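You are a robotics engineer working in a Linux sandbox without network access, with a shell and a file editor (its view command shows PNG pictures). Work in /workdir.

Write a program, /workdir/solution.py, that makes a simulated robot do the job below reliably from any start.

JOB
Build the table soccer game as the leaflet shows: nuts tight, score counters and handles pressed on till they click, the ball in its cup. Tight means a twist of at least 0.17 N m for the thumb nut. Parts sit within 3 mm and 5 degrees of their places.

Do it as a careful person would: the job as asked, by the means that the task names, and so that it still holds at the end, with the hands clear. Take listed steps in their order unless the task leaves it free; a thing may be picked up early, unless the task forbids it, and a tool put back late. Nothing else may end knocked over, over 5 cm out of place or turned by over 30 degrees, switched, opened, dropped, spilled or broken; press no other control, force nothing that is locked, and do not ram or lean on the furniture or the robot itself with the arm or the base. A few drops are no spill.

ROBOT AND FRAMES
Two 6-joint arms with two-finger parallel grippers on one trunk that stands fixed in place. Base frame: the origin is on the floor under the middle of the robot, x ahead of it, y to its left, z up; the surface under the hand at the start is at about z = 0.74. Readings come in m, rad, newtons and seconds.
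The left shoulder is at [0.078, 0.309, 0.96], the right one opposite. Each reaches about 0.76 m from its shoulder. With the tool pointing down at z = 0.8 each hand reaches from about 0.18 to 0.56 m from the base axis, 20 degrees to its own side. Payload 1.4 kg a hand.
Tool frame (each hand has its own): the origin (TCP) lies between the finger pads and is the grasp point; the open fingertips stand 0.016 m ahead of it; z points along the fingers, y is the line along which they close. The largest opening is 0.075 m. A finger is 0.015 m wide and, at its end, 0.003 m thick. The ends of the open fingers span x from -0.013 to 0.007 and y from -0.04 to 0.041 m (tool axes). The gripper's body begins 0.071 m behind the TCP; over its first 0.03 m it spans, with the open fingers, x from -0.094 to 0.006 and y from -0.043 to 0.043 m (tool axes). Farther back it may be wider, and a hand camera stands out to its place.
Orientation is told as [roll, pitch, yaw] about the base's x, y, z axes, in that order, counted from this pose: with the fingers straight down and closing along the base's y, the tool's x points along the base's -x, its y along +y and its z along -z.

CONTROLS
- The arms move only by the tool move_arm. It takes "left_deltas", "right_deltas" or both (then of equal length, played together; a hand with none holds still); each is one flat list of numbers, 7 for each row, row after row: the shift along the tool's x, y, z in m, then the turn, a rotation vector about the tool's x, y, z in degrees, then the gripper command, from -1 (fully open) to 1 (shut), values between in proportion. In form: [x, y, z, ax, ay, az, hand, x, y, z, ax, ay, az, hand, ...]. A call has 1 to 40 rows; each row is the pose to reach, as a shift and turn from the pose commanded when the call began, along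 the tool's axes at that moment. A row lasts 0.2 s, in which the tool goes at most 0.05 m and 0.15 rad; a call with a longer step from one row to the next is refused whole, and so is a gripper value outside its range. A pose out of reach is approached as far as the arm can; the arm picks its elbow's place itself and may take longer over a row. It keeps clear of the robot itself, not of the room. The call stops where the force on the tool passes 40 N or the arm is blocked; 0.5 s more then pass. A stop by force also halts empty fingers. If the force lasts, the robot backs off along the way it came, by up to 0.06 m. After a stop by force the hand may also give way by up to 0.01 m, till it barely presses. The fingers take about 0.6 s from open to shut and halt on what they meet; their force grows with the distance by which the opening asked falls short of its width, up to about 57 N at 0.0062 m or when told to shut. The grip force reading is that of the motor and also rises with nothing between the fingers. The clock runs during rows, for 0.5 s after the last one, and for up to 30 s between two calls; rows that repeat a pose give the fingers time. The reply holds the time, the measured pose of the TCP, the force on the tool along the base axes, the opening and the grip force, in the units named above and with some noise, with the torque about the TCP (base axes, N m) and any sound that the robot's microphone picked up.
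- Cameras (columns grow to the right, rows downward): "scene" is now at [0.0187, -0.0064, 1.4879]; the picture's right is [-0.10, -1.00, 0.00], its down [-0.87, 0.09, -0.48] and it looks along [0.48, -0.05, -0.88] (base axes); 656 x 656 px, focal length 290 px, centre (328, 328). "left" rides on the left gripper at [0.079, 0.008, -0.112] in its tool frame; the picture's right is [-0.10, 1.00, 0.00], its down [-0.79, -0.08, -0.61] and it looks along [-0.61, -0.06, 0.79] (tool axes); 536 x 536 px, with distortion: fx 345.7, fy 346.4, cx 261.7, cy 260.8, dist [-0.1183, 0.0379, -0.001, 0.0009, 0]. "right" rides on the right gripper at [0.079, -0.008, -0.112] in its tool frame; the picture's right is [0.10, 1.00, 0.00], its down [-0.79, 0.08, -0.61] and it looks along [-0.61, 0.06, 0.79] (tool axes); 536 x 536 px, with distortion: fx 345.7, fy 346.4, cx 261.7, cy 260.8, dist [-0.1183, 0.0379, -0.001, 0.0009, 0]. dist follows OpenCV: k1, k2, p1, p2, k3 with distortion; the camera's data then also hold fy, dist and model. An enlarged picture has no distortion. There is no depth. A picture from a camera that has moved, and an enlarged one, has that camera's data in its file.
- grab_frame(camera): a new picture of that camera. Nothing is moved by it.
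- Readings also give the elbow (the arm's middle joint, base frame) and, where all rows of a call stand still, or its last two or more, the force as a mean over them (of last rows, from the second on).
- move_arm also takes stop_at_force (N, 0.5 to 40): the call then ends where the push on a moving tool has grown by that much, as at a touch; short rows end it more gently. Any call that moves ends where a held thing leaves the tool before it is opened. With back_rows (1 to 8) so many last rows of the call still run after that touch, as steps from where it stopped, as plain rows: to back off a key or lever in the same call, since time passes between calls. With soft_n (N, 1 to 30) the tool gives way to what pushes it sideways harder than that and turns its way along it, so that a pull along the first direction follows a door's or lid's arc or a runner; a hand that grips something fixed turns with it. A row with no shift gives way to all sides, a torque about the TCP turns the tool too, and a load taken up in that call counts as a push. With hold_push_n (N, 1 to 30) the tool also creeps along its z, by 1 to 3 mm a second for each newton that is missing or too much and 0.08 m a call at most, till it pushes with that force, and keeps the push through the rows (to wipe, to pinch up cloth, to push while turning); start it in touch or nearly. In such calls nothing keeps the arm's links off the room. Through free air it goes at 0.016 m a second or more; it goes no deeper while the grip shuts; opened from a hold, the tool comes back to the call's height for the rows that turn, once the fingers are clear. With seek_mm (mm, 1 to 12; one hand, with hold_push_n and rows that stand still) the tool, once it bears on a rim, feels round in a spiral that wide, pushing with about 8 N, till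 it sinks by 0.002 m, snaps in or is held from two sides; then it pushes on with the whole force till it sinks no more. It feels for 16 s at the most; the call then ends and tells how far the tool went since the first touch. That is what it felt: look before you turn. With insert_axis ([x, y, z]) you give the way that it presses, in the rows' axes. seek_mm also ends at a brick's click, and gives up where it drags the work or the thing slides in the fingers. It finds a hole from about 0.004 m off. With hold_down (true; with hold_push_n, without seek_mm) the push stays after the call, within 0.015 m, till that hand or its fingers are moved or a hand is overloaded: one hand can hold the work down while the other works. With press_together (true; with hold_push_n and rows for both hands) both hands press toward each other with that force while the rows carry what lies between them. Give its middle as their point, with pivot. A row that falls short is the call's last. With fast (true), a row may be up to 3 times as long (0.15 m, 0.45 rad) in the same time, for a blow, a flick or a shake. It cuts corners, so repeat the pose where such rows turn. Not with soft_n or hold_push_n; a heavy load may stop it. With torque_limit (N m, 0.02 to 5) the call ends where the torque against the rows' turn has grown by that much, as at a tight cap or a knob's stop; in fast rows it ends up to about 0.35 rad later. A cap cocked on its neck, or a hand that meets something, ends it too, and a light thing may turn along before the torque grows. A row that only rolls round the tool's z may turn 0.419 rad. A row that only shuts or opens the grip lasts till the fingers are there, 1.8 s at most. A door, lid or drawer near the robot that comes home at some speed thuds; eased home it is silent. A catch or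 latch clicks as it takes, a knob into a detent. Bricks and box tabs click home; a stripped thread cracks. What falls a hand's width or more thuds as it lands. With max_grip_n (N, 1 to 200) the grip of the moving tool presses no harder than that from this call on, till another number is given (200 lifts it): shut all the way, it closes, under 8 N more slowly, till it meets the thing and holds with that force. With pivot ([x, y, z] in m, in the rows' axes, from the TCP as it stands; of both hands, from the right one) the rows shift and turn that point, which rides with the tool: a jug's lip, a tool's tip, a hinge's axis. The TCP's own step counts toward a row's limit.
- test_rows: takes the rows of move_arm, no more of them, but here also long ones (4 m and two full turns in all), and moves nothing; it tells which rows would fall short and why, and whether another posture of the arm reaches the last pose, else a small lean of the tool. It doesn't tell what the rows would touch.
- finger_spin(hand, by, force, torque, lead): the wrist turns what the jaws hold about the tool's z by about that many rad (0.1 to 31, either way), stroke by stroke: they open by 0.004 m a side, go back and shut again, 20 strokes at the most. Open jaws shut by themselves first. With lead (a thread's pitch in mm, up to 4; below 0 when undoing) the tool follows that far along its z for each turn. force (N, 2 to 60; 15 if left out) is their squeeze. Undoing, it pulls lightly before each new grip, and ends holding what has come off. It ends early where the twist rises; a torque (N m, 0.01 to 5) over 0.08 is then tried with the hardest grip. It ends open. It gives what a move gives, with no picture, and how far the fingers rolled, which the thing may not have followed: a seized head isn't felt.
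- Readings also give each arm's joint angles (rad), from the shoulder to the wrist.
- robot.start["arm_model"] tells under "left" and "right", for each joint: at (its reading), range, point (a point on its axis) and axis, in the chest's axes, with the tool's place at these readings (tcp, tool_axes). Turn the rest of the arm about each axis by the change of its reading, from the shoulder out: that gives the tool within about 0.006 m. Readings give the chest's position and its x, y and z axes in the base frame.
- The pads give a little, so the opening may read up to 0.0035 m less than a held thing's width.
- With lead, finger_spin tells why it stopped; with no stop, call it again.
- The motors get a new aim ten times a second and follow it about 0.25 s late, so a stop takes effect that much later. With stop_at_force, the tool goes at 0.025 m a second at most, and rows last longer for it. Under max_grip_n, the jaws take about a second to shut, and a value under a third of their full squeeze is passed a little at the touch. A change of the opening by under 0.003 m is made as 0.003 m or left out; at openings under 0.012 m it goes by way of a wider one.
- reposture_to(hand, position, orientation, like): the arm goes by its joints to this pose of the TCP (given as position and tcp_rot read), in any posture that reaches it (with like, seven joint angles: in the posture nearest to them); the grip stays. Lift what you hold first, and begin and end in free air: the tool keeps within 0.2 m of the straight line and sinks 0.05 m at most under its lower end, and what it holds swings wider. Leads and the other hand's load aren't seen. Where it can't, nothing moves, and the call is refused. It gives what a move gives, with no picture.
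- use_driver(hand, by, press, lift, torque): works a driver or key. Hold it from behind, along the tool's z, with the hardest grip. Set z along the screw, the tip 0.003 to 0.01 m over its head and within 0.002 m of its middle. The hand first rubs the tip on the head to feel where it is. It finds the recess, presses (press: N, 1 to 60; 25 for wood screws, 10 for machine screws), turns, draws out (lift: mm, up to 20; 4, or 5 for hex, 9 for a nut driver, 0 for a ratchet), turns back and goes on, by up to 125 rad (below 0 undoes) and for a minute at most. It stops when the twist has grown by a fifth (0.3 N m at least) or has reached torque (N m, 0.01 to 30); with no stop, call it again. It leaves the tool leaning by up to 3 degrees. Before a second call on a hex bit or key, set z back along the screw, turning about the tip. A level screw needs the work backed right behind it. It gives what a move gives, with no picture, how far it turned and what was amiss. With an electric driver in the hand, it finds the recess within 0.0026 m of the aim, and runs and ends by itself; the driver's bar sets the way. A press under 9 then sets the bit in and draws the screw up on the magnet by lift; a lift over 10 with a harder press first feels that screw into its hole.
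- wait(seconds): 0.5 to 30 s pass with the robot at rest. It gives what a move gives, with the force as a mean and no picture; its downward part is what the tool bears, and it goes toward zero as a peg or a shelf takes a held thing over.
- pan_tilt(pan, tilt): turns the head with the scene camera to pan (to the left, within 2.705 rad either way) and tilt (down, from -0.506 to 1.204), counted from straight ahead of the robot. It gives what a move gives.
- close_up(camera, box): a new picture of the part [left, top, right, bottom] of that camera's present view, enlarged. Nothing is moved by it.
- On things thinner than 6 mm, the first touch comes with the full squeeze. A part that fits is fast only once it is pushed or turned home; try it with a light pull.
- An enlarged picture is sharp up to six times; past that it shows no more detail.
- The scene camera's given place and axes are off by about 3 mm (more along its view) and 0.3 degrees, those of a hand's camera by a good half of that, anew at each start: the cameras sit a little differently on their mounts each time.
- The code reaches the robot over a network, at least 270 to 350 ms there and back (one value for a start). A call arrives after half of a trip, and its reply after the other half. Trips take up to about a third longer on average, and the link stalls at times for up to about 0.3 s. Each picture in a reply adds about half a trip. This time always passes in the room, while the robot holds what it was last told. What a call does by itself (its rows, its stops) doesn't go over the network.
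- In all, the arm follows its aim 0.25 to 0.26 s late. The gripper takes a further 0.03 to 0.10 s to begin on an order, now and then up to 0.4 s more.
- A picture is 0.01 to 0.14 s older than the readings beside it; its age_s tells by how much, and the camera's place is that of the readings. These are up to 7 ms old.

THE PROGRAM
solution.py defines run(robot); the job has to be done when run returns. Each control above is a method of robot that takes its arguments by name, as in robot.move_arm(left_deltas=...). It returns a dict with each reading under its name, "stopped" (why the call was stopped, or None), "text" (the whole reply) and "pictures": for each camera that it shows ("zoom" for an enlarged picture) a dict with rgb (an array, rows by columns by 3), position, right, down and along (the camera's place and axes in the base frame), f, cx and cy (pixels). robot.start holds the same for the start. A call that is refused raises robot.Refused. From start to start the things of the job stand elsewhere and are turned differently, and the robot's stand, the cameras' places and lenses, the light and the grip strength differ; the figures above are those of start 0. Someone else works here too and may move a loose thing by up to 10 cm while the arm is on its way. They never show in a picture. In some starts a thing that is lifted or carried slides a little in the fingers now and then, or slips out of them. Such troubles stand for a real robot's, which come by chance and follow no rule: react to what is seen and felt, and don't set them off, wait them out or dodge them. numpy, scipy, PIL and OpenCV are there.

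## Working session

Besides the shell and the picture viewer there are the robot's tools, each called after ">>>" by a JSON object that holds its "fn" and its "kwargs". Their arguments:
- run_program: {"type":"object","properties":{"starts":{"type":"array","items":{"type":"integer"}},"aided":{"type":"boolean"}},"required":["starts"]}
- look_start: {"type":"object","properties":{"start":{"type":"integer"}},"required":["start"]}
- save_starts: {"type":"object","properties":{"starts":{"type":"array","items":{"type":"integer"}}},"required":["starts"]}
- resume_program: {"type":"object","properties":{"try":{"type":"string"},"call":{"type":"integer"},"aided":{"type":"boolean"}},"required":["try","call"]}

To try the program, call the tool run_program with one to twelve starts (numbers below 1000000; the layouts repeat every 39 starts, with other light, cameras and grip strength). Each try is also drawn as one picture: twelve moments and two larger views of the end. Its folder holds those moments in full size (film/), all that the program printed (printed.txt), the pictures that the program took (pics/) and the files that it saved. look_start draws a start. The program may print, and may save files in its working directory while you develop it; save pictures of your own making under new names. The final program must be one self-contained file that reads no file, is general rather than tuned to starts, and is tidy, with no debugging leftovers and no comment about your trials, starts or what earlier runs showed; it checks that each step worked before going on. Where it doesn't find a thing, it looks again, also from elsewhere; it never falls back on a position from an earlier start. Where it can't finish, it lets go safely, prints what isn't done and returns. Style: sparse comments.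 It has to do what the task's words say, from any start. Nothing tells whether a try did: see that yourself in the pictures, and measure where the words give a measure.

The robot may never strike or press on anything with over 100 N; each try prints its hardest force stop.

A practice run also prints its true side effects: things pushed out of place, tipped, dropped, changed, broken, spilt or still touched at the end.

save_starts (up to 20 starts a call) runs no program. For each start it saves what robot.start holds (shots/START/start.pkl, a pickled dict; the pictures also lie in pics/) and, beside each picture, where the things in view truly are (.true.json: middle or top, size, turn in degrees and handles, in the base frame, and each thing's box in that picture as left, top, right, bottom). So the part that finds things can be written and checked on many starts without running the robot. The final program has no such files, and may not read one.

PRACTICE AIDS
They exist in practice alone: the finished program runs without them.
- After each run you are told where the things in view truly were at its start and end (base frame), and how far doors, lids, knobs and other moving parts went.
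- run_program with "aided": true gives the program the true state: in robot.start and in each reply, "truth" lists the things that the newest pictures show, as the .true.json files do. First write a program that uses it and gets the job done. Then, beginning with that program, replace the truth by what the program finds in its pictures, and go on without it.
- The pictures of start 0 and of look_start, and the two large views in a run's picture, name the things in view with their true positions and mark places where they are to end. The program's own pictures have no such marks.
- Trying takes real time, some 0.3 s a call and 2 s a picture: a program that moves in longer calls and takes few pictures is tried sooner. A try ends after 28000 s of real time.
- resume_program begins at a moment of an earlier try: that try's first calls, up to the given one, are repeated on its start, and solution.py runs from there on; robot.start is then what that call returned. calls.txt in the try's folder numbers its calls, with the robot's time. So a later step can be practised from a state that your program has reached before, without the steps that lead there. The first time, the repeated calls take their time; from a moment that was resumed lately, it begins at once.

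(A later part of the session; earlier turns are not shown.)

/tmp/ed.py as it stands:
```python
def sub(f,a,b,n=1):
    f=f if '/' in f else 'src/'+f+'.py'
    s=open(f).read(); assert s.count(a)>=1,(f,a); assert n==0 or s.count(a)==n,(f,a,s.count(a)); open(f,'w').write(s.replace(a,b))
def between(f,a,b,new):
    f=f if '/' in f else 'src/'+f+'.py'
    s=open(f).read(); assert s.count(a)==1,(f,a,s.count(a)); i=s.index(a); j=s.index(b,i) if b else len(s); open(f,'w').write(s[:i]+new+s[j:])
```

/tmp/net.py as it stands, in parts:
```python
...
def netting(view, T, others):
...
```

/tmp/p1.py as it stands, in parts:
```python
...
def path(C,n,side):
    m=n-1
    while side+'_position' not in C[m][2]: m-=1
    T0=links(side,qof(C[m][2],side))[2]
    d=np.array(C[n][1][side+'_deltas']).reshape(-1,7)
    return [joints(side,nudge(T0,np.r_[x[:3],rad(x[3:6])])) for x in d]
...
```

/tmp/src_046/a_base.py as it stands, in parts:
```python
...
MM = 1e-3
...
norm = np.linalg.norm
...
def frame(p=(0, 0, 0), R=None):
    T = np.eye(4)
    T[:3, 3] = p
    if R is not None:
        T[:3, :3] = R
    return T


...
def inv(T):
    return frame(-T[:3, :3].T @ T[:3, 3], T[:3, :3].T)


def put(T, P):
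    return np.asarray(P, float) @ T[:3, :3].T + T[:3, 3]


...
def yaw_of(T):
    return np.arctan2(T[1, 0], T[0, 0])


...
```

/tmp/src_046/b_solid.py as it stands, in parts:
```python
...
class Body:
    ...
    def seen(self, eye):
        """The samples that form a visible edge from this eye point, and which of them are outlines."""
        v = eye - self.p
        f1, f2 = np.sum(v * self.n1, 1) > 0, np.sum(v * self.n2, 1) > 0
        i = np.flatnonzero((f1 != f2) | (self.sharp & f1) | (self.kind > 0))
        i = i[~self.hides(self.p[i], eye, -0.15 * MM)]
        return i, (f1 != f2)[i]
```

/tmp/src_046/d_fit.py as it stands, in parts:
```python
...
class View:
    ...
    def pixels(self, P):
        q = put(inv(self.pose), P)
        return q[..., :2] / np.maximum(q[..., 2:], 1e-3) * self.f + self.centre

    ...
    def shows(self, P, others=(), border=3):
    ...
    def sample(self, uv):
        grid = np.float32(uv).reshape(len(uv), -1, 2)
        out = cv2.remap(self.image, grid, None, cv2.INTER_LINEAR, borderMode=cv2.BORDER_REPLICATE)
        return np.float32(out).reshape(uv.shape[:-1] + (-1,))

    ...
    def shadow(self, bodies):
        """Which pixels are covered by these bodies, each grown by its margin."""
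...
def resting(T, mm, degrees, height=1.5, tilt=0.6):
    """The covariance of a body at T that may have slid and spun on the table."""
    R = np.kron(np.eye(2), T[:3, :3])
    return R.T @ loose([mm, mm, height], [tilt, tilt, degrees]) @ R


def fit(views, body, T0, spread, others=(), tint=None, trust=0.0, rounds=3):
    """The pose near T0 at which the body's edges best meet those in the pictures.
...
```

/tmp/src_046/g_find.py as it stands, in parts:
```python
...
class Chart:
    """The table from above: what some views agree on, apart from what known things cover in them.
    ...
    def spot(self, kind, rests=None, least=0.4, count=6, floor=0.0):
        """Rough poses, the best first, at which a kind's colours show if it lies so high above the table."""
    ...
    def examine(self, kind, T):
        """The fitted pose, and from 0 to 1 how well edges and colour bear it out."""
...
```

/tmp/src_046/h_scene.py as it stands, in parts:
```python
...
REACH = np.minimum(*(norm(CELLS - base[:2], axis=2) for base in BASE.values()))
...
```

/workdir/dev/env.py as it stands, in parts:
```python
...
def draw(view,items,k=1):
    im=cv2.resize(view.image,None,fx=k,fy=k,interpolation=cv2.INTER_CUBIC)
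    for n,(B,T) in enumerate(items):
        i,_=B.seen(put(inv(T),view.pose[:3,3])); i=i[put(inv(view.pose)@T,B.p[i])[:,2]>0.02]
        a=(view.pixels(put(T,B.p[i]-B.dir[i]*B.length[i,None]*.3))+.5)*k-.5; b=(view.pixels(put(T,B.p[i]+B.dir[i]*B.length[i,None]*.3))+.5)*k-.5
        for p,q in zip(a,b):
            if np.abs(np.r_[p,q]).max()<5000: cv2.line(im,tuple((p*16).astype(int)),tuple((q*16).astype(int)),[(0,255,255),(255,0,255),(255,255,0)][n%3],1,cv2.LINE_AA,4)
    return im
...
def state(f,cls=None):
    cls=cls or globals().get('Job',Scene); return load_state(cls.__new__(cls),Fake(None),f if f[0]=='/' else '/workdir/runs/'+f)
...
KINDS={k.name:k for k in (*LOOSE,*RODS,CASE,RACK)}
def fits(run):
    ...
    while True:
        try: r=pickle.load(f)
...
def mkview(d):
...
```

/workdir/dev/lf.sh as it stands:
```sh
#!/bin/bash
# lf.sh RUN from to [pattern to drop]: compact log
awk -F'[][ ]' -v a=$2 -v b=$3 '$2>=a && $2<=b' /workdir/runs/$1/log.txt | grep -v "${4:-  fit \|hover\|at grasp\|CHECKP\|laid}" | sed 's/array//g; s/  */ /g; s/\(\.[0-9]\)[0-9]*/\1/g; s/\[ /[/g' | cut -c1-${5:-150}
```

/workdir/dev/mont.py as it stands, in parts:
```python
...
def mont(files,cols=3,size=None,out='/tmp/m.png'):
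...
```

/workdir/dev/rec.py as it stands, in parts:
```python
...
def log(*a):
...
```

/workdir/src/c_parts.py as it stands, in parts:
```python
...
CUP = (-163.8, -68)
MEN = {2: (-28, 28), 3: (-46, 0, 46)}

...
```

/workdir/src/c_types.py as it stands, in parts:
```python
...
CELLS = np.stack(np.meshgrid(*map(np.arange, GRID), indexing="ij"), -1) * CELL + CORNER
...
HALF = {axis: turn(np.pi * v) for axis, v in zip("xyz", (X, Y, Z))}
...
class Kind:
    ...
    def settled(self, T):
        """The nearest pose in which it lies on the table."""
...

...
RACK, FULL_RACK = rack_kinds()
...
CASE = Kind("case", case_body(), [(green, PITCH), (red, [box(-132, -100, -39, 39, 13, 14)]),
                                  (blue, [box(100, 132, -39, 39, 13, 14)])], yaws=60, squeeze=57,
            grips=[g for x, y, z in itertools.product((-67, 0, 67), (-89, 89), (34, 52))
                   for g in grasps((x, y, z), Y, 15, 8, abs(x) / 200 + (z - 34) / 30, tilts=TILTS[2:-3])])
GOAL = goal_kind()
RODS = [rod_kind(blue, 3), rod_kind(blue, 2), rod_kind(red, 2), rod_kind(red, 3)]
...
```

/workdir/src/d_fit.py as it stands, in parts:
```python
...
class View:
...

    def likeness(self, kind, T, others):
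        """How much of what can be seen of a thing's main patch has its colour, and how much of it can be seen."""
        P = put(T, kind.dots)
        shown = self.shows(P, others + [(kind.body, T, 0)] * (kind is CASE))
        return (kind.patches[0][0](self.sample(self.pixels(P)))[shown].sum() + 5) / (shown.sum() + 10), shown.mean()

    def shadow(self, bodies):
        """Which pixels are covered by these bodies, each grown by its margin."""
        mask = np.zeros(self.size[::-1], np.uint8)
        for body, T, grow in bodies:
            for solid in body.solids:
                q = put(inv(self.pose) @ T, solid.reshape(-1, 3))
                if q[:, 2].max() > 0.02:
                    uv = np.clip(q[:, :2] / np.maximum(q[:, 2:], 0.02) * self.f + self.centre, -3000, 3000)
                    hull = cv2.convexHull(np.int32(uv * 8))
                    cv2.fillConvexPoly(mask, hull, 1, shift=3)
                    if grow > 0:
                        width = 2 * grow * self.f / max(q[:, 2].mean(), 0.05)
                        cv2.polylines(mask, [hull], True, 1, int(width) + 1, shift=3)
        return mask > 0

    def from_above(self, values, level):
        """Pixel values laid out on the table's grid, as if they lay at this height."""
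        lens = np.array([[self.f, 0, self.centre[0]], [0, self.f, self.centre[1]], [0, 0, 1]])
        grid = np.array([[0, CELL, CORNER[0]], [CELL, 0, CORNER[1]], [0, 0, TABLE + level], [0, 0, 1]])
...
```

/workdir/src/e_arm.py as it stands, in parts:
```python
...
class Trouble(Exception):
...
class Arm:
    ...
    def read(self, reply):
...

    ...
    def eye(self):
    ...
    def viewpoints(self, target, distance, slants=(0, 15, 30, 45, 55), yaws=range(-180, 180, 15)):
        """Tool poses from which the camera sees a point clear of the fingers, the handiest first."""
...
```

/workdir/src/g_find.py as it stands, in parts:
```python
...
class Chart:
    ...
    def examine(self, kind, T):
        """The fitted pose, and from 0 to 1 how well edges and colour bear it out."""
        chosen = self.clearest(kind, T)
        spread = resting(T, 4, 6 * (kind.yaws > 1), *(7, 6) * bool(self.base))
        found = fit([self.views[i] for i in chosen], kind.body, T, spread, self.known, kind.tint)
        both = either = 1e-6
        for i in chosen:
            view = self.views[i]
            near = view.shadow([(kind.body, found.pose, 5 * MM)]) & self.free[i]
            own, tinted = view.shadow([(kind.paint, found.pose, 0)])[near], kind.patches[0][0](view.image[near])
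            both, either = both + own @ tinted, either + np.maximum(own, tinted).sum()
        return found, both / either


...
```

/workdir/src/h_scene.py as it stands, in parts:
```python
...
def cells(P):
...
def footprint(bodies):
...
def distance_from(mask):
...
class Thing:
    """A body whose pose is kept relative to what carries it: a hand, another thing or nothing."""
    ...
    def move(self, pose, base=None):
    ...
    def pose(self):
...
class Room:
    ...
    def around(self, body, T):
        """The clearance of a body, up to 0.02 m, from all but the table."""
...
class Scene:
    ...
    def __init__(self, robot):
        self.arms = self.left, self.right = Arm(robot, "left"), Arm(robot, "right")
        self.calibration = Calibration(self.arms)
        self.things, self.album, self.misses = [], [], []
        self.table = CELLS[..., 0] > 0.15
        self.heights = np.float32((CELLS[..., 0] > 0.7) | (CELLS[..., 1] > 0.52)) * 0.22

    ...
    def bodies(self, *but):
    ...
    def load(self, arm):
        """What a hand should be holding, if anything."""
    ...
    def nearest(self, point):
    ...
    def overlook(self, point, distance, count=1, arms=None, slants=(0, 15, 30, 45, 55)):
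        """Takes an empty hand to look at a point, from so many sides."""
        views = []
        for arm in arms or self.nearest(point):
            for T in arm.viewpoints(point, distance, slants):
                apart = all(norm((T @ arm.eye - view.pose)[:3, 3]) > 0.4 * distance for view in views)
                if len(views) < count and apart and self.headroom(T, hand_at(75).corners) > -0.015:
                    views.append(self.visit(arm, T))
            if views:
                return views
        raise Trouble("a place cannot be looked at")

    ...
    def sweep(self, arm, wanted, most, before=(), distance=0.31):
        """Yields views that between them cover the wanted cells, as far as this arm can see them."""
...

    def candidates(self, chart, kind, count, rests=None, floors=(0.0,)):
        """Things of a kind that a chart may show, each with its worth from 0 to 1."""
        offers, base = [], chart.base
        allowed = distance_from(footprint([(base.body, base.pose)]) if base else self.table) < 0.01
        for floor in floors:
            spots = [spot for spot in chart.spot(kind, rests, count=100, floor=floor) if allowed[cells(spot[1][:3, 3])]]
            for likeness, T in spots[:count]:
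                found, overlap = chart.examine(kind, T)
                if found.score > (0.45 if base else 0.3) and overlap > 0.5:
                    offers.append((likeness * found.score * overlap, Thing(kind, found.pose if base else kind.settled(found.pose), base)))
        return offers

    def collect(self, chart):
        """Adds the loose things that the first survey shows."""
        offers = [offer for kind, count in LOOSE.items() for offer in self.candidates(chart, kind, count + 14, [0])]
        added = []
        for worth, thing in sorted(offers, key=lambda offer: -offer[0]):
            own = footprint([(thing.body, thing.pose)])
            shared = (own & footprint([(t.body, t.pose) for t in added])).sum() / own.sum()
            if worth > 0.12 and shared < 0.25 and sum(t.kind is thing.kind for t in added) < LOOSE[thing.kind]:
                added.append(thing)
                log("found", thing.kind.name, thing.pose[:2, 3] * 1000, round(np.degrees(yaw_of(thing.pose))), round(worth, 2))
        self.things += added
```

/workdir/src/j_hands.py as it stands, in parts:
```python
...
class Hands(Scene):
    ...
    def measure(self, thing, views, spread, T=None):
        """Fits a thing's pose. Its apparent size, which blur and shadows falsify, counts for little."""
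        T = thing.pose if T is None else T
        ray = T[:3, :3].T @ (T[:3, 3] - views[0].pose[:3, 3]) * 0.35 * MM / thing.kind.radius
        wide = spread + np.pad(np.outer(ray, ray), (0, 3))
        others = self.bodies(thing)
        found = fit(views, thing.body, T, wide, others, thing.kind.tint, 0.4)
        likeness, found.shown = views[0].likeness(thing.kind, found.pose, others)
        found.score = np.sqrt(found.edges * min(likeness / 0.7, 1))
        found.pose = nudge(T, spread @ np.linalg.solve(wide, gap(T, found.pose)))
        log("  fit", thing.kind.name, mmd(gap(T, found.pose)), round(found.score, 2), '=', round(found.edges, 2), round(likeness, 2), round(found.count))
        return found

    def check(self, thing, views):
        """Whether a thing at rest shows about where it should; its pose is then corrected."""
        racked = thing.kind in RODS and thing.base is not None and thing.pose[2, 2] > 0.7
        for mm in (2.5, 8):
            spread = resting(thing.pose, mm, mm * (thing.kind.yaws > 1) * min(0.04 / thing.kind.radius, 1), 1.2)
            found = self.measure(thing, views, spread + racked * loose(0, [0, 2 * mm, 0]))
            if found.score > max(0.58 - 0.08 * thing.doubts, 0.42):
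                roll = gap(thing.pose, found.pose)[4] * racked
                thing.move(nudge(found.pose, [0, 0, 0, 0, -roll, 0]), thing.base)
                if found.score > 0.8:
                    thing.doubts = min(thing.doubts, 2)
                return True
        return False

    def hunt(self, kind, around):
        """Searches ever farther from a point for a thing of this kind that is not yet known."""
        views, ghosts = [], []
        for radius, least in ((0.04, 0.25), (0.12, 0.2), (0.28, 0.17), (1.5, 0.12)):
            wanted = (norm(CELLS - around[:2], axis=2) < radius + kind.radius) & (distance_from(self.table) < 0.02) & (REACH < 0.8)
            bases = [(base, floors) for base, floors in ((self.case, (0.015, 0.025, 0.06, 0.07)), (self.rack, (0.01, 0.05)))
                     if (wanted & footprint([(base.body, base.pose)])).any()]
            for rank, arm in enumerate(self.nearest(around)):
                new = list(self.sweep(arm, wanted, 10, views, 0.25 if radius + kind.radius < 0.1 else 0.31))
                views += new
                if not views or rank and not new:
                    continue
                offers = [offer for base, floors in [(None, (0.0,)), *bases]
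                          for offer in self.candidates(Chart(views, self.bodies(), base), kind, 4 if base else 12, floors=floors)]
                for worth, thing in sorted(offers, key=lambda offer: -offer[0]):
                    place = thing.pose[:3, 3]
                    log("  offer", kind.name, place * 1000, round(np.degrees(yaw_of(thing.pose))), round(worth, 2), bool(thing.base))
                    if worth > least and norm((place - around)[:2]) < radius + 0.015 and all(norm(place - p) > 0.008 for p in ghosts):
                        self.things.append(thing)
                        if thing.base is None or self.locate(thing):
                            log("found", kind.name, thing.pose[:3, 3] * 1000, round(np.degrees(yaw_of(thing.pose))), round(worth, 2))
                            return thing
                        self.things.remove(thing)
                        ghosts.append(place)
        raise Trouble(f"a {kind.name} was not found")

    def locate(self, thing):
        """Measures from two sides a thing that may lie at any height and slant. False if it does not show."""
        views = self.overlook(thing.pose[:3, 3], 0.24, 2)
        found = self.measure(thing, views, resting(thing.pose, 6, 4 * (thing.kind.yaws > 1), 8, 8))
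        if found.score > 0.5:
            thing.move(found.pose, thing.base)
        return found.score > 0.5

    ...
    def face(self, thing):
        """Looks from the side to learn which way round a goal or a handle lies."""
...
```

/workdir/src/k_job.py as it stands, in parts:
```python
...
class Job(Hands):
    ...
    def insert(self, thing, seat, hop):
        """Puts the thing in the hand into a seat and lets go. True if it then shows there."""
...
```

```bash
cd /workdir; cat > /tmp/g3.py <<'E'
import sys; sys.path.insert(0,'/workdir/dev')
from env import *
K=1
exec(open('/tmp/net.py').read())
G=pickle.load(open('/tmp/goalfits.pkl','rb')); print(len(G),type(G[0]),G[0].keys() if isinstance(G[0],dict) else [type(x) for x in G[0]])
E
OMP_NUM_THREADS=1 python3 /tmp/g3.py; cat dev/ck.py | head -60; for s in 18 49; do grep "fit goal" runs/044_start$s/log.txt | awk '{print $1}' | tr -d '[' | tr '\n' ' '; echo; done
```

```text
576 <class 'dict'> dict_keys(['n', 'kind', 'views', 'T0', 'spread', 'pose', 'score', 'others', 'run'])


# ======================== dev checkpoints
import os, sys
def _named():
    g = globals(); out = {}
    for k in [*LOOSE, *RODS, CASE, RACK]: out['K' + k.name] = k; out['B' + k.name] = k.body
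    out['KFULL'] = FULL_RACK; out['BFULL'] = FULL_RACK.body
    for n in ('Thing', 'Scene', 'Arm', 'Calibration', 'View', 'Body', 'Hands', 'Planner', 'Job', 'Seat', 'Hop'):
        if n in g: out['C' + n] = g[n]
    return out
def save_state(S, name, album=False):
    ids = {id(v): k for k, v in _named().items()}; ids[id(S.left.robot)] = 'robot'
    class P(pickle.Pickler):
        def persistent_id(s, o): return ids.get(id(o))
    keep = S.album
    if not album: S.album = []
    with open(name, 'wb') as f: P(f).dump({k: v for k, v in S.__dict__.items() if not callable(v)})
    S.album = keep
def load_state(S, robot, name):
    names = dict(_named(), robot=robot)
    class U(pickle.Unpickler):
        def persistent_load(s, k): return names[k]
    S.__dict__.update(U(open(name, 'rb')).load()); return S
def checkpoint(S, album=False):
    t = _TAPE[0]
    try: save_state(S, f'state{t.n:04d}.pkl', album); log('CHECKPOINT', t.n)
    except Exception as e: log('CHECKPOINT FAILED', e)


_measure = Hands.measure
def _logged_measure(self, thing, views, spread, T=None):
    T0 = thing.pose if T is None else T
    found = _measure(self, thing, views, spread, T)
    t = _TAPE[0]
    if t is not None and t.f:
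        vs = []
        for v in views:
            new = not hasattr(v, 'vid')
            if new: v.vid = (t.n, id(v))
            vs.append(dict(vid=v.vid, pose=v.pose, f=v.f, centre=v.centre, width=v.arm.width, tool=v.arm.pose_at(v.q),
                           jpg=cv2.imencode('.jpg', v.image[..., ::-1], [1, 96])[1] if new else None))
        with open('fits.pkl', 'ab') as f:
            pickle.dump(dict(n=t.n, kind=thing.kind.name, views=vs, T0=T0, spread=spread, pose=found.pose, score=found.score,
                             others=[(o.kind.name, o.pose) for o in self.things if o is not thing]), f)
    return found
Hands.measure = _logged_measure
64 66 69 75 78 81 87 87 118 118 126 129 131 133 133 135 135 152 155 161 161 167 167 
62 64 67 73 76 79 85 85 133 133 203 205 205 275 275 295 297 300 303 306 311 317 320 327 327 330 330 333 333 339 339 
```

```bash
cd /workdir; cat > /tmp/g4.py <<'E'
import sys; sys.path.insert(0,'/workdir/dev')
from env import *
K=1
exec(open('/tmp/net.py').read())
ims=[]
for run,n in (('044_start18',118),('044_start18',126),('044_start18',133),('044_start18',155),('044_start49',133),('044_start49',78),('044_start18',87),('044_start18',69)):
    r=[r for r in fits(run) if r['n']==n and r['kind']=='goal'][-1]; v=mkview(r['views'][0]); oth=[(KINDS[k].body,T,.002) for k,T in r['others']]
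    nn=[netting(v,r['pose']@F,oth) for F in (np.eye(4),frame(R=HALF['z']))]
    im=draw(v,[(GOAL.body,r['pose'])],1.5) if len(sys.argv)>1 else cv2.resize(v.image,None,fx=1.5,fy=1.5); cv2.putText(im,f"{n} {r['score']:.2f} {nn[0]:.2f} {nn[1]:.2f}",(5,45),0,1.6,(255,255,0),3); ims.append(im)
mont(ims,4,340)
E
OMP_NUM_THREADS=1 python3 /tmp/g4.py 1
```

```text
Traceback (most recent call last):
  File "/tmp/g4.py", line 7, in <module>
    r=[r for r in fits(run) if r['n']==n and r['kind']=='goal'][-1]; v=mkview(r['views'][0]); oth=[(KINDS[k].body,T,.002) for k,T in r['others']]
      ~~~~~~~~~~~~~~~~~~~~~~~~~~~~~~~~~~~~~~~~~~~~~~~~~~~~~~~~~^^^^
IndexError: list index out of range
```

View /tmp/m.png

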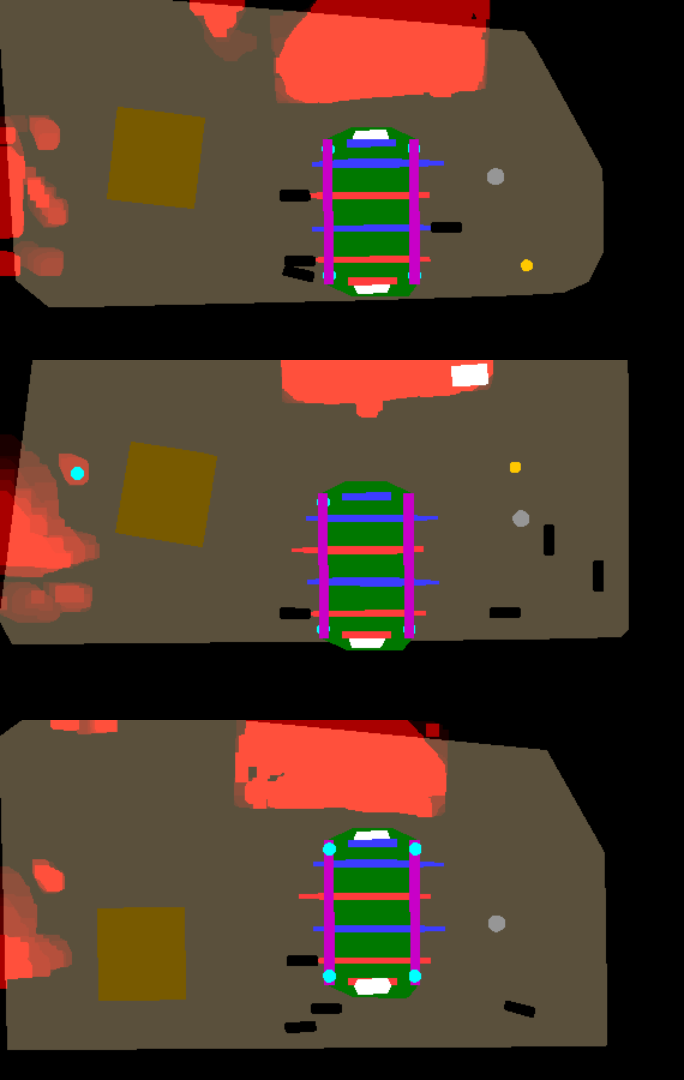

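```bash
cd /workdir; cat > /tmp/g4.py <<'E'
import sys; sys.path.insert(0,'/workdir/dev')
from env import *
K=1
exec(open('/tmp/net.py').read())
ims=[]; G=pickle.load(open('/tmp/goalfits.pkl','rb'))
rows=[]
for r in G:
    v=mkview(r['views'][0]); oth=[(KINDS[k].body,T,.002) for k,T in r['others']]
    nn=[netting(v,r['pose']@F,oth) for F in (np.eye(4),frame(R=HALF['z']))]
    rows.append((r['run'],r['n'],r['score'],*nn,r))
pickle.dump([x[:5] for x in rows],open('/tmp/gn.pkl','wb'))
a=np.array([x[2:5] for x in rows]); m=a[:,1:].max(1)
print(np.histogram(m,[0,.01,.2,.3,.4,.5,.6,.7,.8,1])[0])
low=[x for x in rows if x[2]<.6]; print(len(low),[(os.path.basename(x[0])[-7:],x[1],round(x[2],2),round(float(max(x[3:5])),2)) for x in low][:60])
for x in (low[::max(len(low)//8,1)][:8]+[x for x in rows if x[2]>.6 and max(x[3:5])<.5][::20][:4]):
    r=x[5]; v=mkview(r['views'][0]); im=draw(v,[(GOAL.body,r['pose'])],1.5); cv2.putText(im,f"{x[1]} {x[2]:.2f} {x[3]:.2f} {x[4]:.2f}",(5,45),0,1.6,(255,255,0),3); ims.append(im)
mont(ims,4,330)
E
OMP_NUM_THREADS=1 python3 /tmp/g4.py 1
```

```text
[  1  11   3   6   2  12  13  44 484]
57 [('start10', 122, np.float64(0.1), 0.12), ('start10', 122, np.float64(0.22), 0.13), ('start11', 93, np.float64(0.6), 0.77), ('start11', 99, np.float64(0.55), 0.82), ('start11', 99, np.float64(0.55), 0.82), ('start11', 86, np.float64(0.59), 0.8), ('start11', 86, np.float64(0.59), 0.8), ('start11', 92, np.float64(0.57), 0.8), ('start11', 92, np.float64(0.59), 0.8), ('start11', 95, np.float64(0.58), 0.79), ('start11', 95, np.float64(0.58), 0.8), ('start11', 98, np.float64(0.48), 0.62), ('start11', 98, np.float64(0.56), 0.81), ('start11', 136, np.float64(0.52), 0.83), ('start11', 136, np.float64(0.53), 0.83), ('start11', 196, np.float64(0.39), 0.7), ('start11',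 196, np.float64(0.39), 0.71), ('start11', 199, np.float64(0.45), 0.77), ('start11', 199, np.float64(0.45), 0.77), ('start11', 202, np.float64(0.46), 0.8), ('start11', 202, np.float64(0.46), 0.79), ('_start9', 118, np.float64(0.09), 0.18), ('_start9', 118, np.float64(0.14), 0.07), ('_start9', 148, np.float64(0.57), 0.81), ('_start9', 148, np.float64(0.57), 0.81), ('_start9', 151, np.float64(0.59), 0.82), ('_start9', 151, np.float64(0.59), 0.81), ('_start9', 154, np.float64(0.58), 0.81), ('_start9', 154, np.float64(0.58), 0.81), ('_start9', 157, np.float64(0.58), 0.82), ('start18', 118, np.float64(0.57), 0.9), ('start18', 118, np.float64(0.57), 0.9), ('start18', 126, np.float64(0.59), 0.31), ('start18', 129, np.float64(0.51), 0.37), ('start18', 131, np.float64(0.55), 0.41), ('start18', 133, np.float64(0.5), 0.33), ('start18', 133, np.float64(0.5), 0.34), ('start18', 135, np.float64(0.48), 0.25), ('start18', 135, np.float64(0.46), 0.23), ('start18', 161, np.float64(0.27), 0.82), ('start18', 161, np.float64(0.27), 0.75), ('start18', 167, np.float64(0.35), 0.9), ('start18', 167, np.float64(0.34), 0.9), ('start19', 69, np.float64(0.0), 0.02), ('start19', 69, np.float64(0.0), 0.02), ('start22', 98, np.float64(0.04), 0.16), ('start22', 98, np.float64(0.04), 0.13), ('start24', 131, np.float64(0.02), 0.1), ('start24', 131, np.float64(0.03), 0.1), ('start49', 133, np.float64(0.56), 0.73), ('start49', 133, np.float64(0.56), 0.74), ('start49', 205, np.float64(0.57), 0.77), ('start49', 205, np.float64(0.57), 0.77), ('start49', 275, np.float64(0.57), 0.78), ('start49', 275, np.float64(0.57), 0.77), ('start49', 295, np.float64(0.55), 0.73), ('start49', 297, np.float64(0.57), 0.78)]
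```

View /tmp/m.png

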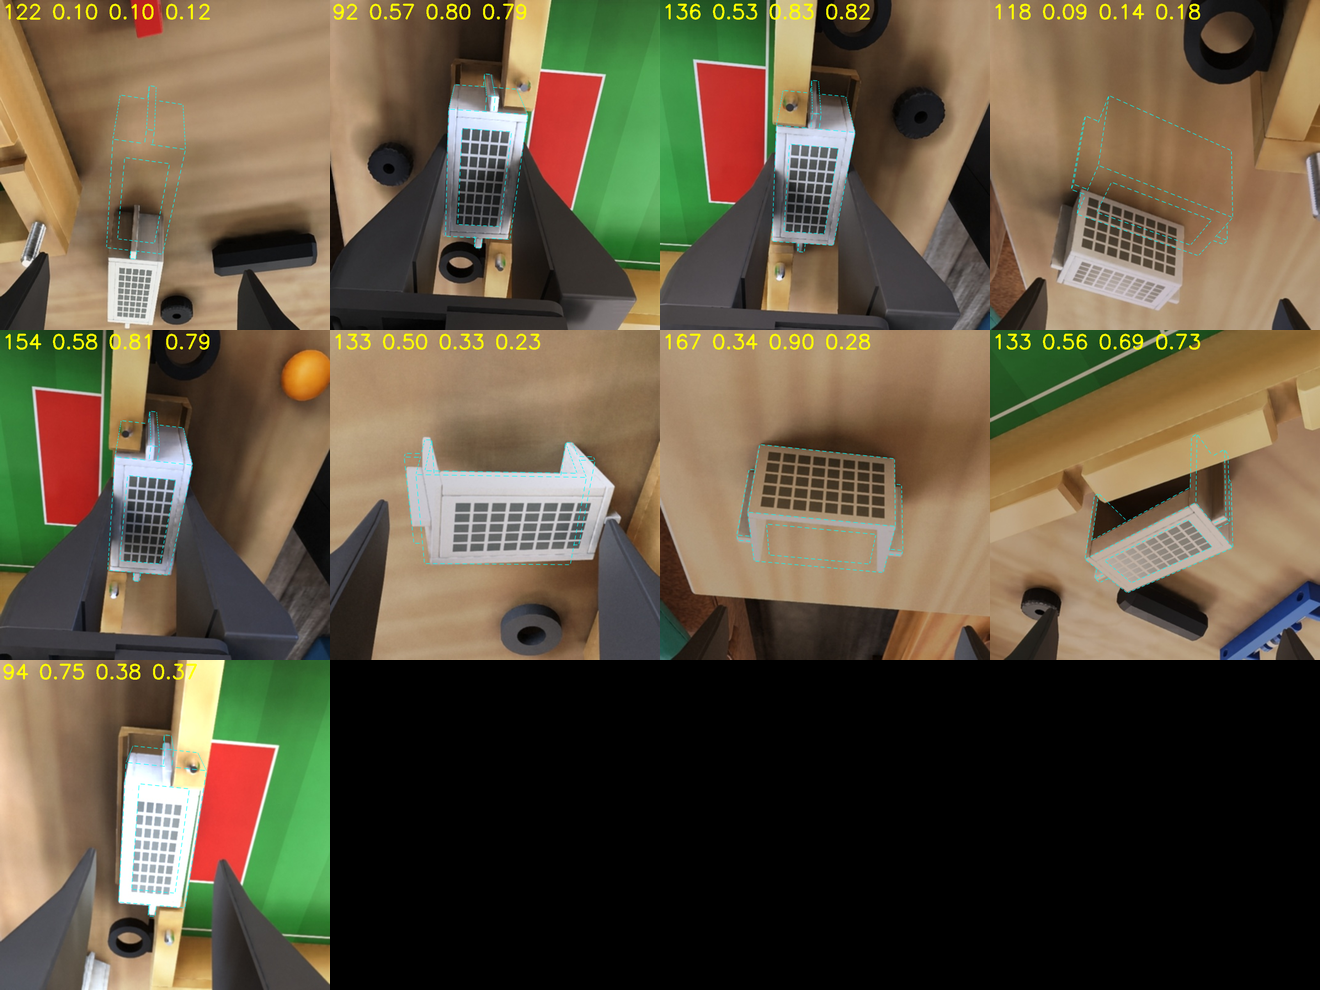

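```bash
cd /workdir; python3 - <<'E'
import sys; sys.path.insert(0,'/tmp')
from ed import *
between('d_fit','''    def likeness(self, kind, T, others):''','''    def shadow(''','''    def likeness(self, kind, T, others):
        """How well a thing's colour or net shows, about 1 if it does; and how much of the thing can be seen."""
        P = put(T, kind.dots)
        shown = self.shows(P, others + [(kind.body, T, 0)] * (kind is CASE))
        nets = [self.netting(T @ face, pitch, [*others, (kind.body, T, 0)]) for face, pitch in NETS if kind is GOAL]
        if any(nets):
            return min(max(nets) / 0.7, 1.15) ** 3, shown.mean()
        tinted = kind.patches[0][0](self.sample(self.pixels(P)))[shown]
        return min((tinted.sum() + 5) / (shown.sum() + 10) / 0.7, 1), shown.mean()

    def netting(self, face, pitch, others):
        """How closely a face matches a net of eight by five holes with this pitch; 0 if it cannot be seen."""
        eye, half = put(inv(face), self.pose[:3, 3]), 2.5 * pitch[1] + 4.5
        uv = np.dstack(np.meshgrid(np.arange(-31, 31.1, 0.5), np.arange(-half, half + 0.1, 0.5)))
        P = put(face, np.pad(uv.reshape(-1, 2), [(0, 0), (0, 1)]) * MM)
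        if eye[2] < 0.3 * norm(eye) or self.shows(P[::7] + face[:3, 2] * 0.0005, others).mean() < 0.5:
            return 0.0
        grey = np.log(self.sample(self.pixels(P).reshape(uv.shape)).mean(2) + 8)
        holes = np.all((np.abs(uv) < np.multiply(pitch, (4, 2.5))) & (np.abs((uv / pitch + [0, 0.5]) % 1 - 0.5) < 0.41), 2)
        pattern = cv2.GaussianBlur(np.float32(~holes), (0, 0), 0.6 + 2.2 * norm(eye) / self.f / MM)
        grey, pattern = (a - cv2.GaussianBlur(a, (0, 0), 5) for a in (grey, pattern))
        return max(cv2.matchTemplate(grey, pattern[5:-5, 5:-5], cv2.TM_CCOEFF_NORMED).max(), 0.01)

''')
sub('c_parts','''MEN = {2''','''NETS = [(frame(np.array(at) * MM, np.transpose([Y, up, np.cross(Y, up)])), pitch)
        for at, up, pitch in (((0.4, 0, 20), -X, (5.8, 3.8)), ((15, 0, -0.3), Z, (6.5, 6.6)), ((12, 0, -0.3), -Z, (6.5, 6.6)))]
MEN = {2''')
sub('j_hands','''np.sqrt(found.edges * min(likeness / 0.7, 1))''','''np.sqrt(found.edges * likeness)''')
sub('g_find','''        found = fit([self.views[i] for i in chosen], kind.body, T, spread, self.known, kind.tint)
''','''        found = fit([self.views[i] for i in chosen], kind.body, T, spread, self.known, kind.tint, 0.4 * (kind is GOAL))
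        if kind is GOAL:
            return found, max((self.views[i].likeness(kind, found.pose, self.known)[0] for i in chosen), default=0)
''')
sub('h_scene','''            spots = [spot for spot in chart.spot(kind, rests, count=100, floor=floor) if allowed[cells(spot[1][:3, 3])]]
            for likeness, T in spots[:count]:
                found, overlap = chart.examine(kind, T)
                if found.score > (0.45 if base else 0.3) and overlap > 0.5:
                    offers.append((likeness * found.score * overlap, Thing(kind, found.pose if base else kind.settled(found.pose), base)))
''','''            spots = [spot for spot in chart.spot(kind, rests, 0.15 if kind is GOAL else 0.4, 200, floor) if allowed[cells(spot[1][:3, 3])]]
            for likeness, T in spots[:count * (1 + (kind is GOAL))]:
                found, overlap = chart.examine(kind, T)
                if found.score > (0.45 if base else 0.3) and overlap > 0.5:
                    worth = (0.6 if kind is GOAL else likeness) * found.score * overlap
                    offers.append((worth, Thing(kind, found.pose if base else kind.settled(found.pose), base)))
''')
sub('h_scene','''        allowed = distance_from(footprint([(base.body, base.pose)]) if base else self.table) < 0.01
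''','''        allowed = (distance_from(footprint([(base.body, base.pose)]) if base else self.table) < 0.01) & ~barred
''')
sub('h_scene','''def candidates(self, chart, kind, count, rests=None, floors=(0.0,)):''','''def candidates(self, chart, kind, count, barred, rests=None, floors=(0.0,)):''')
sub('h_scene','''self.candidates(chart, kind, count + 14, [0])]''','''self.candidates(chart, kind, count + 14, REACH > 0.78, [0])]''')
sub('h_scene','''self.things, self.album, self.misses = [], [], []''','''self.things, self.album, self.misses, self.ghosts = [], [], [], []''')
between('j_hands','''    def hunt(self, kind, around):''','''    def locate(''','''    def hunt(self, kind, around):
        """Searches ever farther from a point for a thing of this kind that is not yet known."""
        def belief(offer):
            return offer[0] * 0.4 ** sum(k is kind and norm(offer[1].pose[:3, 3] - place) < 0.015 for k, place in self.ghosts)

        views = []
        for radius, least in ((0.04, 0.25), (0.12, 0.2), (0.28, 0.17), (1.5, 0.12), (1.5, 0.02)):
            wanted = (norm(CELLS - around[:2], axis=2) < radius + kind.radius) & (distance_from(self.table) < 0.02) & (REACH < 0.8)
            bases = [(base, floors) for base, floors in ((self.case, (0.015, 0.025, 0.06, 0.07)), (self.rack, (0.01, 0.05)))
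                     if (wanted & footprint([(base.body, base.pose)])).any()]
            for rank, arm in enumerate(self.nearest(around)):
                new = list(self.sweep(arm, wanted, 10, views, 0.25 if radius + kind.radius < 0.1 else 0.31))
                views += new
                if not views or rank and not new:
                    continue
                offers = [offer for base, floors in [(None, (0.0,)), *bases] for offer in self.candidates(
                    Chart(views, self.bodies(), base), kind, 4 if base else 12, ~wanted | (self.heights > 0), floors=floors)]
                for offer in sorted(offers, key=belief, reverse=True)[:6]:
                    worth, thing = offer
                    log("  offer", kind.name, thing.pose[:3, 3] * 1000, round(np.degrees(yaw_of(thing.pose))), round(worth, 2), round(belief(offer), 2), bool(thing.base))
                    if belief(offer) > least and norm(thing.pose[:2, 3] - around[:2]) < radius + 0.015:
                        self.things.append(thing)
                        if thing.base is None and worth > 0.3 or self.locate(thing):
                            log("found", kind.name, thing.pose[:3, 3] * 1000, round(np.degrees(yaw_of(thing.pose))), round(worth, 2))
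                            return thing
                        self.things.remove(thing)
                        self.ghosts += [(kind, thing.pose[:3, 3])] * 2
        raise Trouble(f"a {kind.name} was not found")

''')
sub('j_hands','''        found = self.measure(thing, views, resting(thing.pose, 6, 4 * (thing.kind.yaws > 1), 8, 8))
        if found.score > 0.5:
            thing.move(found.pose, thing.base)
''','''        found = self.measure(thing, views, resting(thing.pose, 6, 4 * (thing.kind.yaws > 1), *(8, 8) * bool(thing.base)))
        if found.score > 0.5:
            thing.move(found.pose, thing.base)
''')
sub('j_hands','''                    thing.doubts = min(thing.doubts, 2)
                return True
        return False
''','''                    thing.doubts = min(thing.doubts, 2)
                return True
        self.ghosts.append((thing.kind, thing.pose[:3, 3]))
        return False
''')
E
cat > /tmp/g5.py <<'E'
import sys; sys.path.insert(0,'/workdir/dev')
from env import *
import env
env.log=lambda *a: None
runs=[d for d in sorted(glob.glob('/workdir/runs/04[234]_start*'))][int(sys.argv[1])::2]
for d in runs:
    f=sorted(glob.glob(d+'/state*.pkl'))[0]; S=state(f); old=[t for t in S.things if t.kind is GOAL]; S.things=[t for t in S.things if t.kind in (CASE,RACK,*RODS)]
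    chart=Chart(S.album,S.bodies()); t0=time.time()
    off=sorted(S.candidates(chart,GOAL,16,REACH>.78,[0]),key=lambda o:-o[0]); out=[]
    for w,t in off:
        if all(norm(t.pose[:2,3]-u.pose[:2,3])>.02 for _,u in out): out.append((w,t))
    print(os.path.basename(d),'%.0fs'%(time.time()-t0),len(old),*['%.2f(%d)'%(w,min([norm(t.pose[:2,3]-o.pose[:2,3]) for o in old])*1000) for w,t in out[:4]],flush=True)
E
(OMP_NUM_THREADS=1 python3 /tmp/g5.py 0 > /tmp/o0.txt 2>&1 &); OMP_NUM_THREADS=1 python3 /tmp/g5.py 1 > /tmp/o1.txt 2>&1; sleep 10; paste /tmp/o0.txt /tmp/o1.txt
```

```text
042_start10 1s 2 0.64(0) 0.57(0)	042_start11 2s 2 0.51(0) 0.48(0)
042_start12 2s 2 0.64(0) 0.56(0)	042_start13 2s 2 0.63(0) 0.52(0)
042_start14 3s 2 0.59(0) 0.47(0)	042_start17 2s 2 0.58(0) 0.51(0)
042_start2 3s 2 0.64(0) 0.54(0)	042_start4 2s 2 0.45(0) 0.38(0)
042_start7 2s 2 0.56(0) 0.40(0) 0.18(597)	042_start9 3s 2 0.65(0) 0.50(0)
043_start11 1s 2 0.51(0) 0.48(0)	043_start3 1s 2 0.54(0) 0.32(0)
043_start4 3s 2 0.44(0) 0.38(0)	043_start7 3s 2 0.52(0) 0.41(0) 0.18(597)
043_start9 3s 2 0.65(0) 0.62(0)	044_start18 3s 2 0.58(0) 0.47(0)
044_start19 2s 2 0.54(0) 0.41(0)	044_start20 3s 2 0.56(0) 0.49(0)
044_start21 2s 2 0.60(0) 0.54(0)	044_start22 2s 2 0.68(0) 0.44(0)
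044_start23 4s 1 0.54(0) 0.37(173)	044_start24 2s 2 0.65(0) 0.58(0)
044_start25 2s 2 0.39(0) 0.36(0)	044_start26 2s 2 0.60(0) 0.59(0)
044_start49 2s 2 0.51(0) 0.40(2)	
```

```bash
cd /workdir; python3 - <<'E'
import sys; sys.path.insert(0,'/tmp')
from ed import *
sub('j_hands','if thing.base is None and worth > 0.3 or','if thing.base is None and belief(offer) > 0.3 or')
sub('j_hands','''                    worth, thing = offer
''','''                    thing = offer[1]
''')
sub('j_hands','round(worth, 2)','round(offer[0], 2)',2)
sub('h_scene','''        for arm in arms or self.nearest(point):
            for T in arm.viewpoints(point, distance, slants):''','''        for farther, arm in itertools.product((1, 1.4, 2), arms or self.nearest(point)):
            for T in arm.viewpoints(point, distance * farther, slants):''')
E
cat > /tmp/n5.py <<'E'
import sys; sys.path.insert(0,'/workdir/dev')
from env import *
kind=KINDS[sys.argv[1]]; rows=[]
for d in sorted(glob.glob('/workdir/runs/04[24]_start*')):
    run=os.path.basename(d); F=[r for r in fits(run) if r['kind']==kind.name]
    for n in sorted({r['n'] for r in F}):
        r=max((r for r in F if r['n']==n),key=lambda r:r['score']); rows.append(dict(r,run=run))
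pickle.dump(rows,open('/tmp/fits_%s.pkl'%kind.name.split()[-1],'wb'))
s=np.array([r['score'] for r in rows]); print(len(s),np.histogram(s,[0,.2,.3,.4,.5,.6,.7,.8,1.01])[0])
low=[r for r in rows if .1<r['score']<.6]; ims=[]; seen={}
for r in low:
    k=r['run']; seen[k]=seen.get(k,0)+1
    if seen[k] in (1,4):
        v=mkview(r['views'][0]); oth=[(KINDS[k].body,T,.002) for k,T in r['others']]; l=v.likeness(kind,r['pose'],oth)[0]
        im=draw(v,[(kind.body,r['pose'])],1); c=v.pixels(r['pose'][:3,3]).astype(int); h=int(kind.radius*2.2*v.f/norm(r['pose'][:3,3]-v.pose[:3,3])); im=np.pad(im,[(900,900),(900,900),(0,0)])[c[1]+900-h:c[1]+900+h,c[0]+900-h:c[0]+900+h]
        im=cv2.resize(im,(400,400)); cv2.putText(im,f"{r['run'][2]}.{r['run'][9:]} {r['n']} {r['score']:.2f} L{l:.2f}",(5,30),0,1,(255,255,0),2); ims.append(im)
print(seen); mont(ims[:24],6,235)
E
OMP_NUM_THREADS=1 python3 /tmp/n5.py "thumb nut"
```

```text
1606 [ 13   3   7  29  85 177 629 663]
{'042_start10': 18, '042_start11': 3, '042_start12': 4, '042_start13': 1, '042_start17': 1, '042_start7': 10, '042_start9': 12, '044_start18': 29, '044_start20': 2, '044_start21': 10, '044_start23': 21, '044_start24': 3, '044_start26': 3, '044_start49': 10}
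```

View /tmp/m.png

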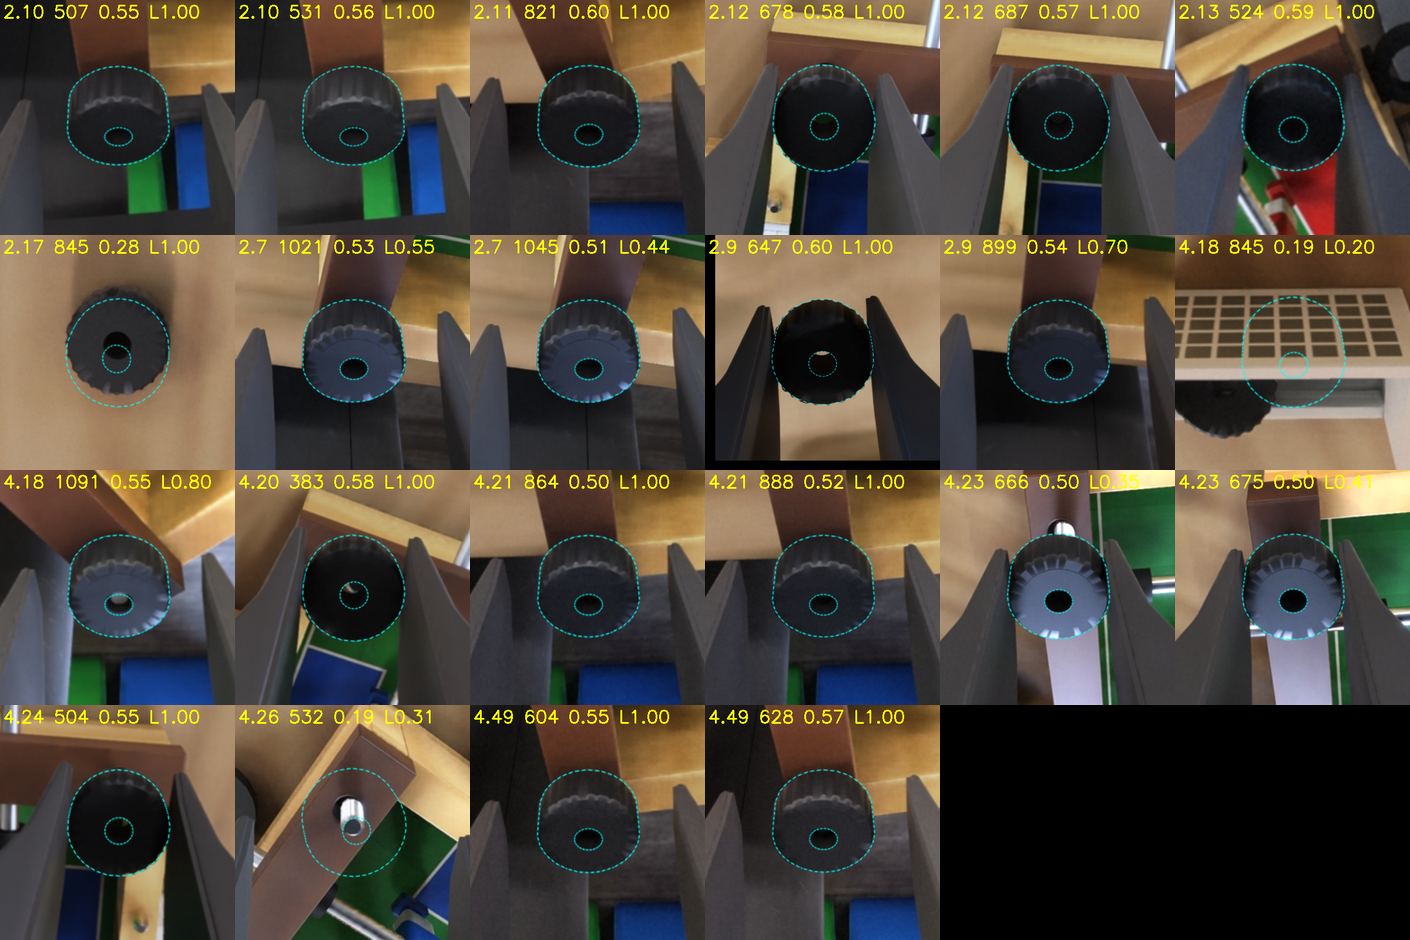

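```bash
cd /workdir; dev/lf.sh 044_start23 675 760 "fit case\|hover\|at grasp\|CHECKP\|laid\|offer" 110 | head -40; echo; dev/lf.sh 044_start26 505 560 "fit \|hover\|at grasp\|CHECKP\|laid\|offer" 130 | head -20
```

```text
[675 1481s] fit thumb nut [-1.0 -1.4 -1.2 2.5 -0.1 -0.1] 0.4 = 0.5 0.2 40
[675 1481s] fit thumb nut [-0.0 0.1 -0.1 2.2 -0.1 -0.3] 0.5 = 0.6 0.2 42
[675 1481s] peck 7 sunk 5.0 track [1.0 -1.6 -4.9] off [-0.1 -0.4 0.9 1.0 0.3 0.3]
[675 1481s] slide 1.0 [-0.1 -0.4 0.9 1.0 0.3 0.3]
[680 1486s] fit thumb nut [-0.0 -0.1 0.6 1.9 -0.2 0.4] 0.4 = 0.6 0.2 65
[680 1486s] fit thumb nut [-0.0 -0.9 2.1 1.9 -0.2 -0.3] 0.4 = 0.6 0.2 65
[680 1486s] seated thumb nut [-0.0 -0.1 0.6 1.9 -0.2 0.4] 0.4
[680 1486s] stroke left 240 0.0
[689 1509s] fit thumb nut [0.2 0.1 -0.3 0.8 1.2 -0. ] 0.4 = 0.6 0.2 70
[689 1509s] stroke 0 miss [1.3 -0.5 -0.9] width 23.2 lag 0.7 twist -0.0 squeeze 36 height 6.3 score 0.4
[697 1526s] fit thumb nut [0.4 0.0 -0.6 0.8 0.9 -0. ] 0.4 = 0.6 0.2 68
[697 1526s] stroke 1 miss [-0.2 1.8 2.0] width 23.9 lag 0.7 twist -0.0 squeeze 36 height 5.7 score 0.4
[705 1542s] fit thumb nut [0.3 0.1 -0.5 0.7 1.3 -0. ] 0.5 = 0.6 0.2 73
[705 1542s] stroke 2 miss [-1.2 2.4 1.7] width 23.2 lag 0.4 twist -0.0 squeeze 36 height 5.2 score 0.5
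[713 1559s] fit thumb nut [0.3 0.1 -0.7 1.1 1.2 -0. ] 0.4 = 0.6 0.2 74
[713 1559s] stroke 3 miss [-1.2 1.7 2.4] width 23.9 lag 0.4 twist -0.0 squeeze 36 height 4.5 score 0.4
[721 1575s] fit thumb nut [0.3 0.0 -0.6 0.4 1. -0. ] 0.4 = 0.6 0.2 71
[721 1575s] stroke 4 miss [-0.7 1.1 2.0] width 23.2 lag 0.6 twist -0.0 squeeze 36 height 3.8 score 0.4
[729 1592s] fit thumb nut [0.3 0.1 -0.6 1.1 0.9 -0. ] 0.4 = 0.6 0.2 74
[729 1592s] stroke 5 miss [-0.7 0.3 2.6 ] width 23.9 lag 0.3 twist -0.0 squeeze 36 height 3.2 score 0.4
[737 1608s] fit thumb nut [0.3 0.0 -0.6 0.7 1.3 0. ] 0.4 = 0.6 0.1 75
[737 1608s] stroke 6 miss [-1.1 1.4 2.8] width 23.2 lag 0.3 twist -0.0 squeeze 36 height 2.5 score 0.4
[745 1625s] fit thumb nut [0.3 0.0 -0.7 0.1 1.0 -0. ] 0.4 = 0.5 0.2 62
[745 1625s] stroke 7 miss [0.1 0.6 2.8] width 23.9 lag 0.4 twist -0.0 squeeze 36 height 1.8 score 0.4
[754 1642s] TROUBLE the case is not where it was
[760 1657s] stroke left 240 0.0

[506 1088s] stroke 1 miss [-1.5 -1.2 3.2] width 23.8 lag 3.8 twist 0.5 squeeze 43 height 1.6 score 0.7
[506 1088s] DONE thumb nut
[506 1088s] route thumb nut 1 hops 2.7 right 50 checks [406.5 -410.6 ] tilts 7.0 7.0
[506 1088s] route thumb nut 2 hops 7.3 left 86 checks [265. -105.] tilts 45.0 45.0
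[506 1088s] route thumb nut 1 hops 2.4 right 50 checks [406.5 -410.6 ] tilts 7.0 7.0
[515 1119s] width 23.8 24.6 [-0.1 -1.7 -1.2 0.0 -0.3 -0.3 ]
[521 1131s] peck 0 sunk -1.6 track [-0.4 0.4 -0.7] off [1.8 -1.1 7.6 -0.2 -0.0 -0.4]
[524 1136s] peck 0 sunk -3.4 track [-0.0 0.6 0.5] off [-0.8 0.4 9.3 0.2 0.4 0.1]
[527 1141s] peck 7 sunk 4.4 track [-0.1 -0.1 -4.4] off [0.7 -0.1 1.5 -0.1 -0.5 -0.1]
[527 1141s] slide 1.6 [0.7 -0.1 1.5 -0.1 -0.5 -0.1]
[532 1147s] seated thumb nut [1.1 -0.3 -0.8 2.4 -1.4 0.0] 0.1
[536 1150s] seated thumb nut [0.3 0.0 -1.5 0.3 -0.9 -0.5] 0.3
[544 1164s] found thumb nut [460.6 -397.2 746. ] 0 0.3
[544 1164s] route thumb nut 2 hops 7.3 left 84 checks [280. -105.] tilts 45.0 45.0
[544 1164s] route thumb nut 1 hops 2.4 right 50 checks [407.6 -410.0] tilts 7.0 7.0
[544 1164s] route thumb nut 1 hops 2.0 right 68 checks [407.6 -410.0] tilts 0.0 0.0
[560 1197s] found thumb nut [313.6 -558.5 746. ] 0 0.7
[560 1197s] route thumb nut 2 hops 7.3 left 86 checks [280. -90.] tilts 45.0 45.0
[560 1197s] route thumb nut 1 hops 2.4 right 50 checks [407.6 -410.0] tilts 7.0 7.0
[560 1197s] route thumb nut 1 hops 2.0 right 50 checks [407.6 -410.0] tilts 0.0 0.0
```

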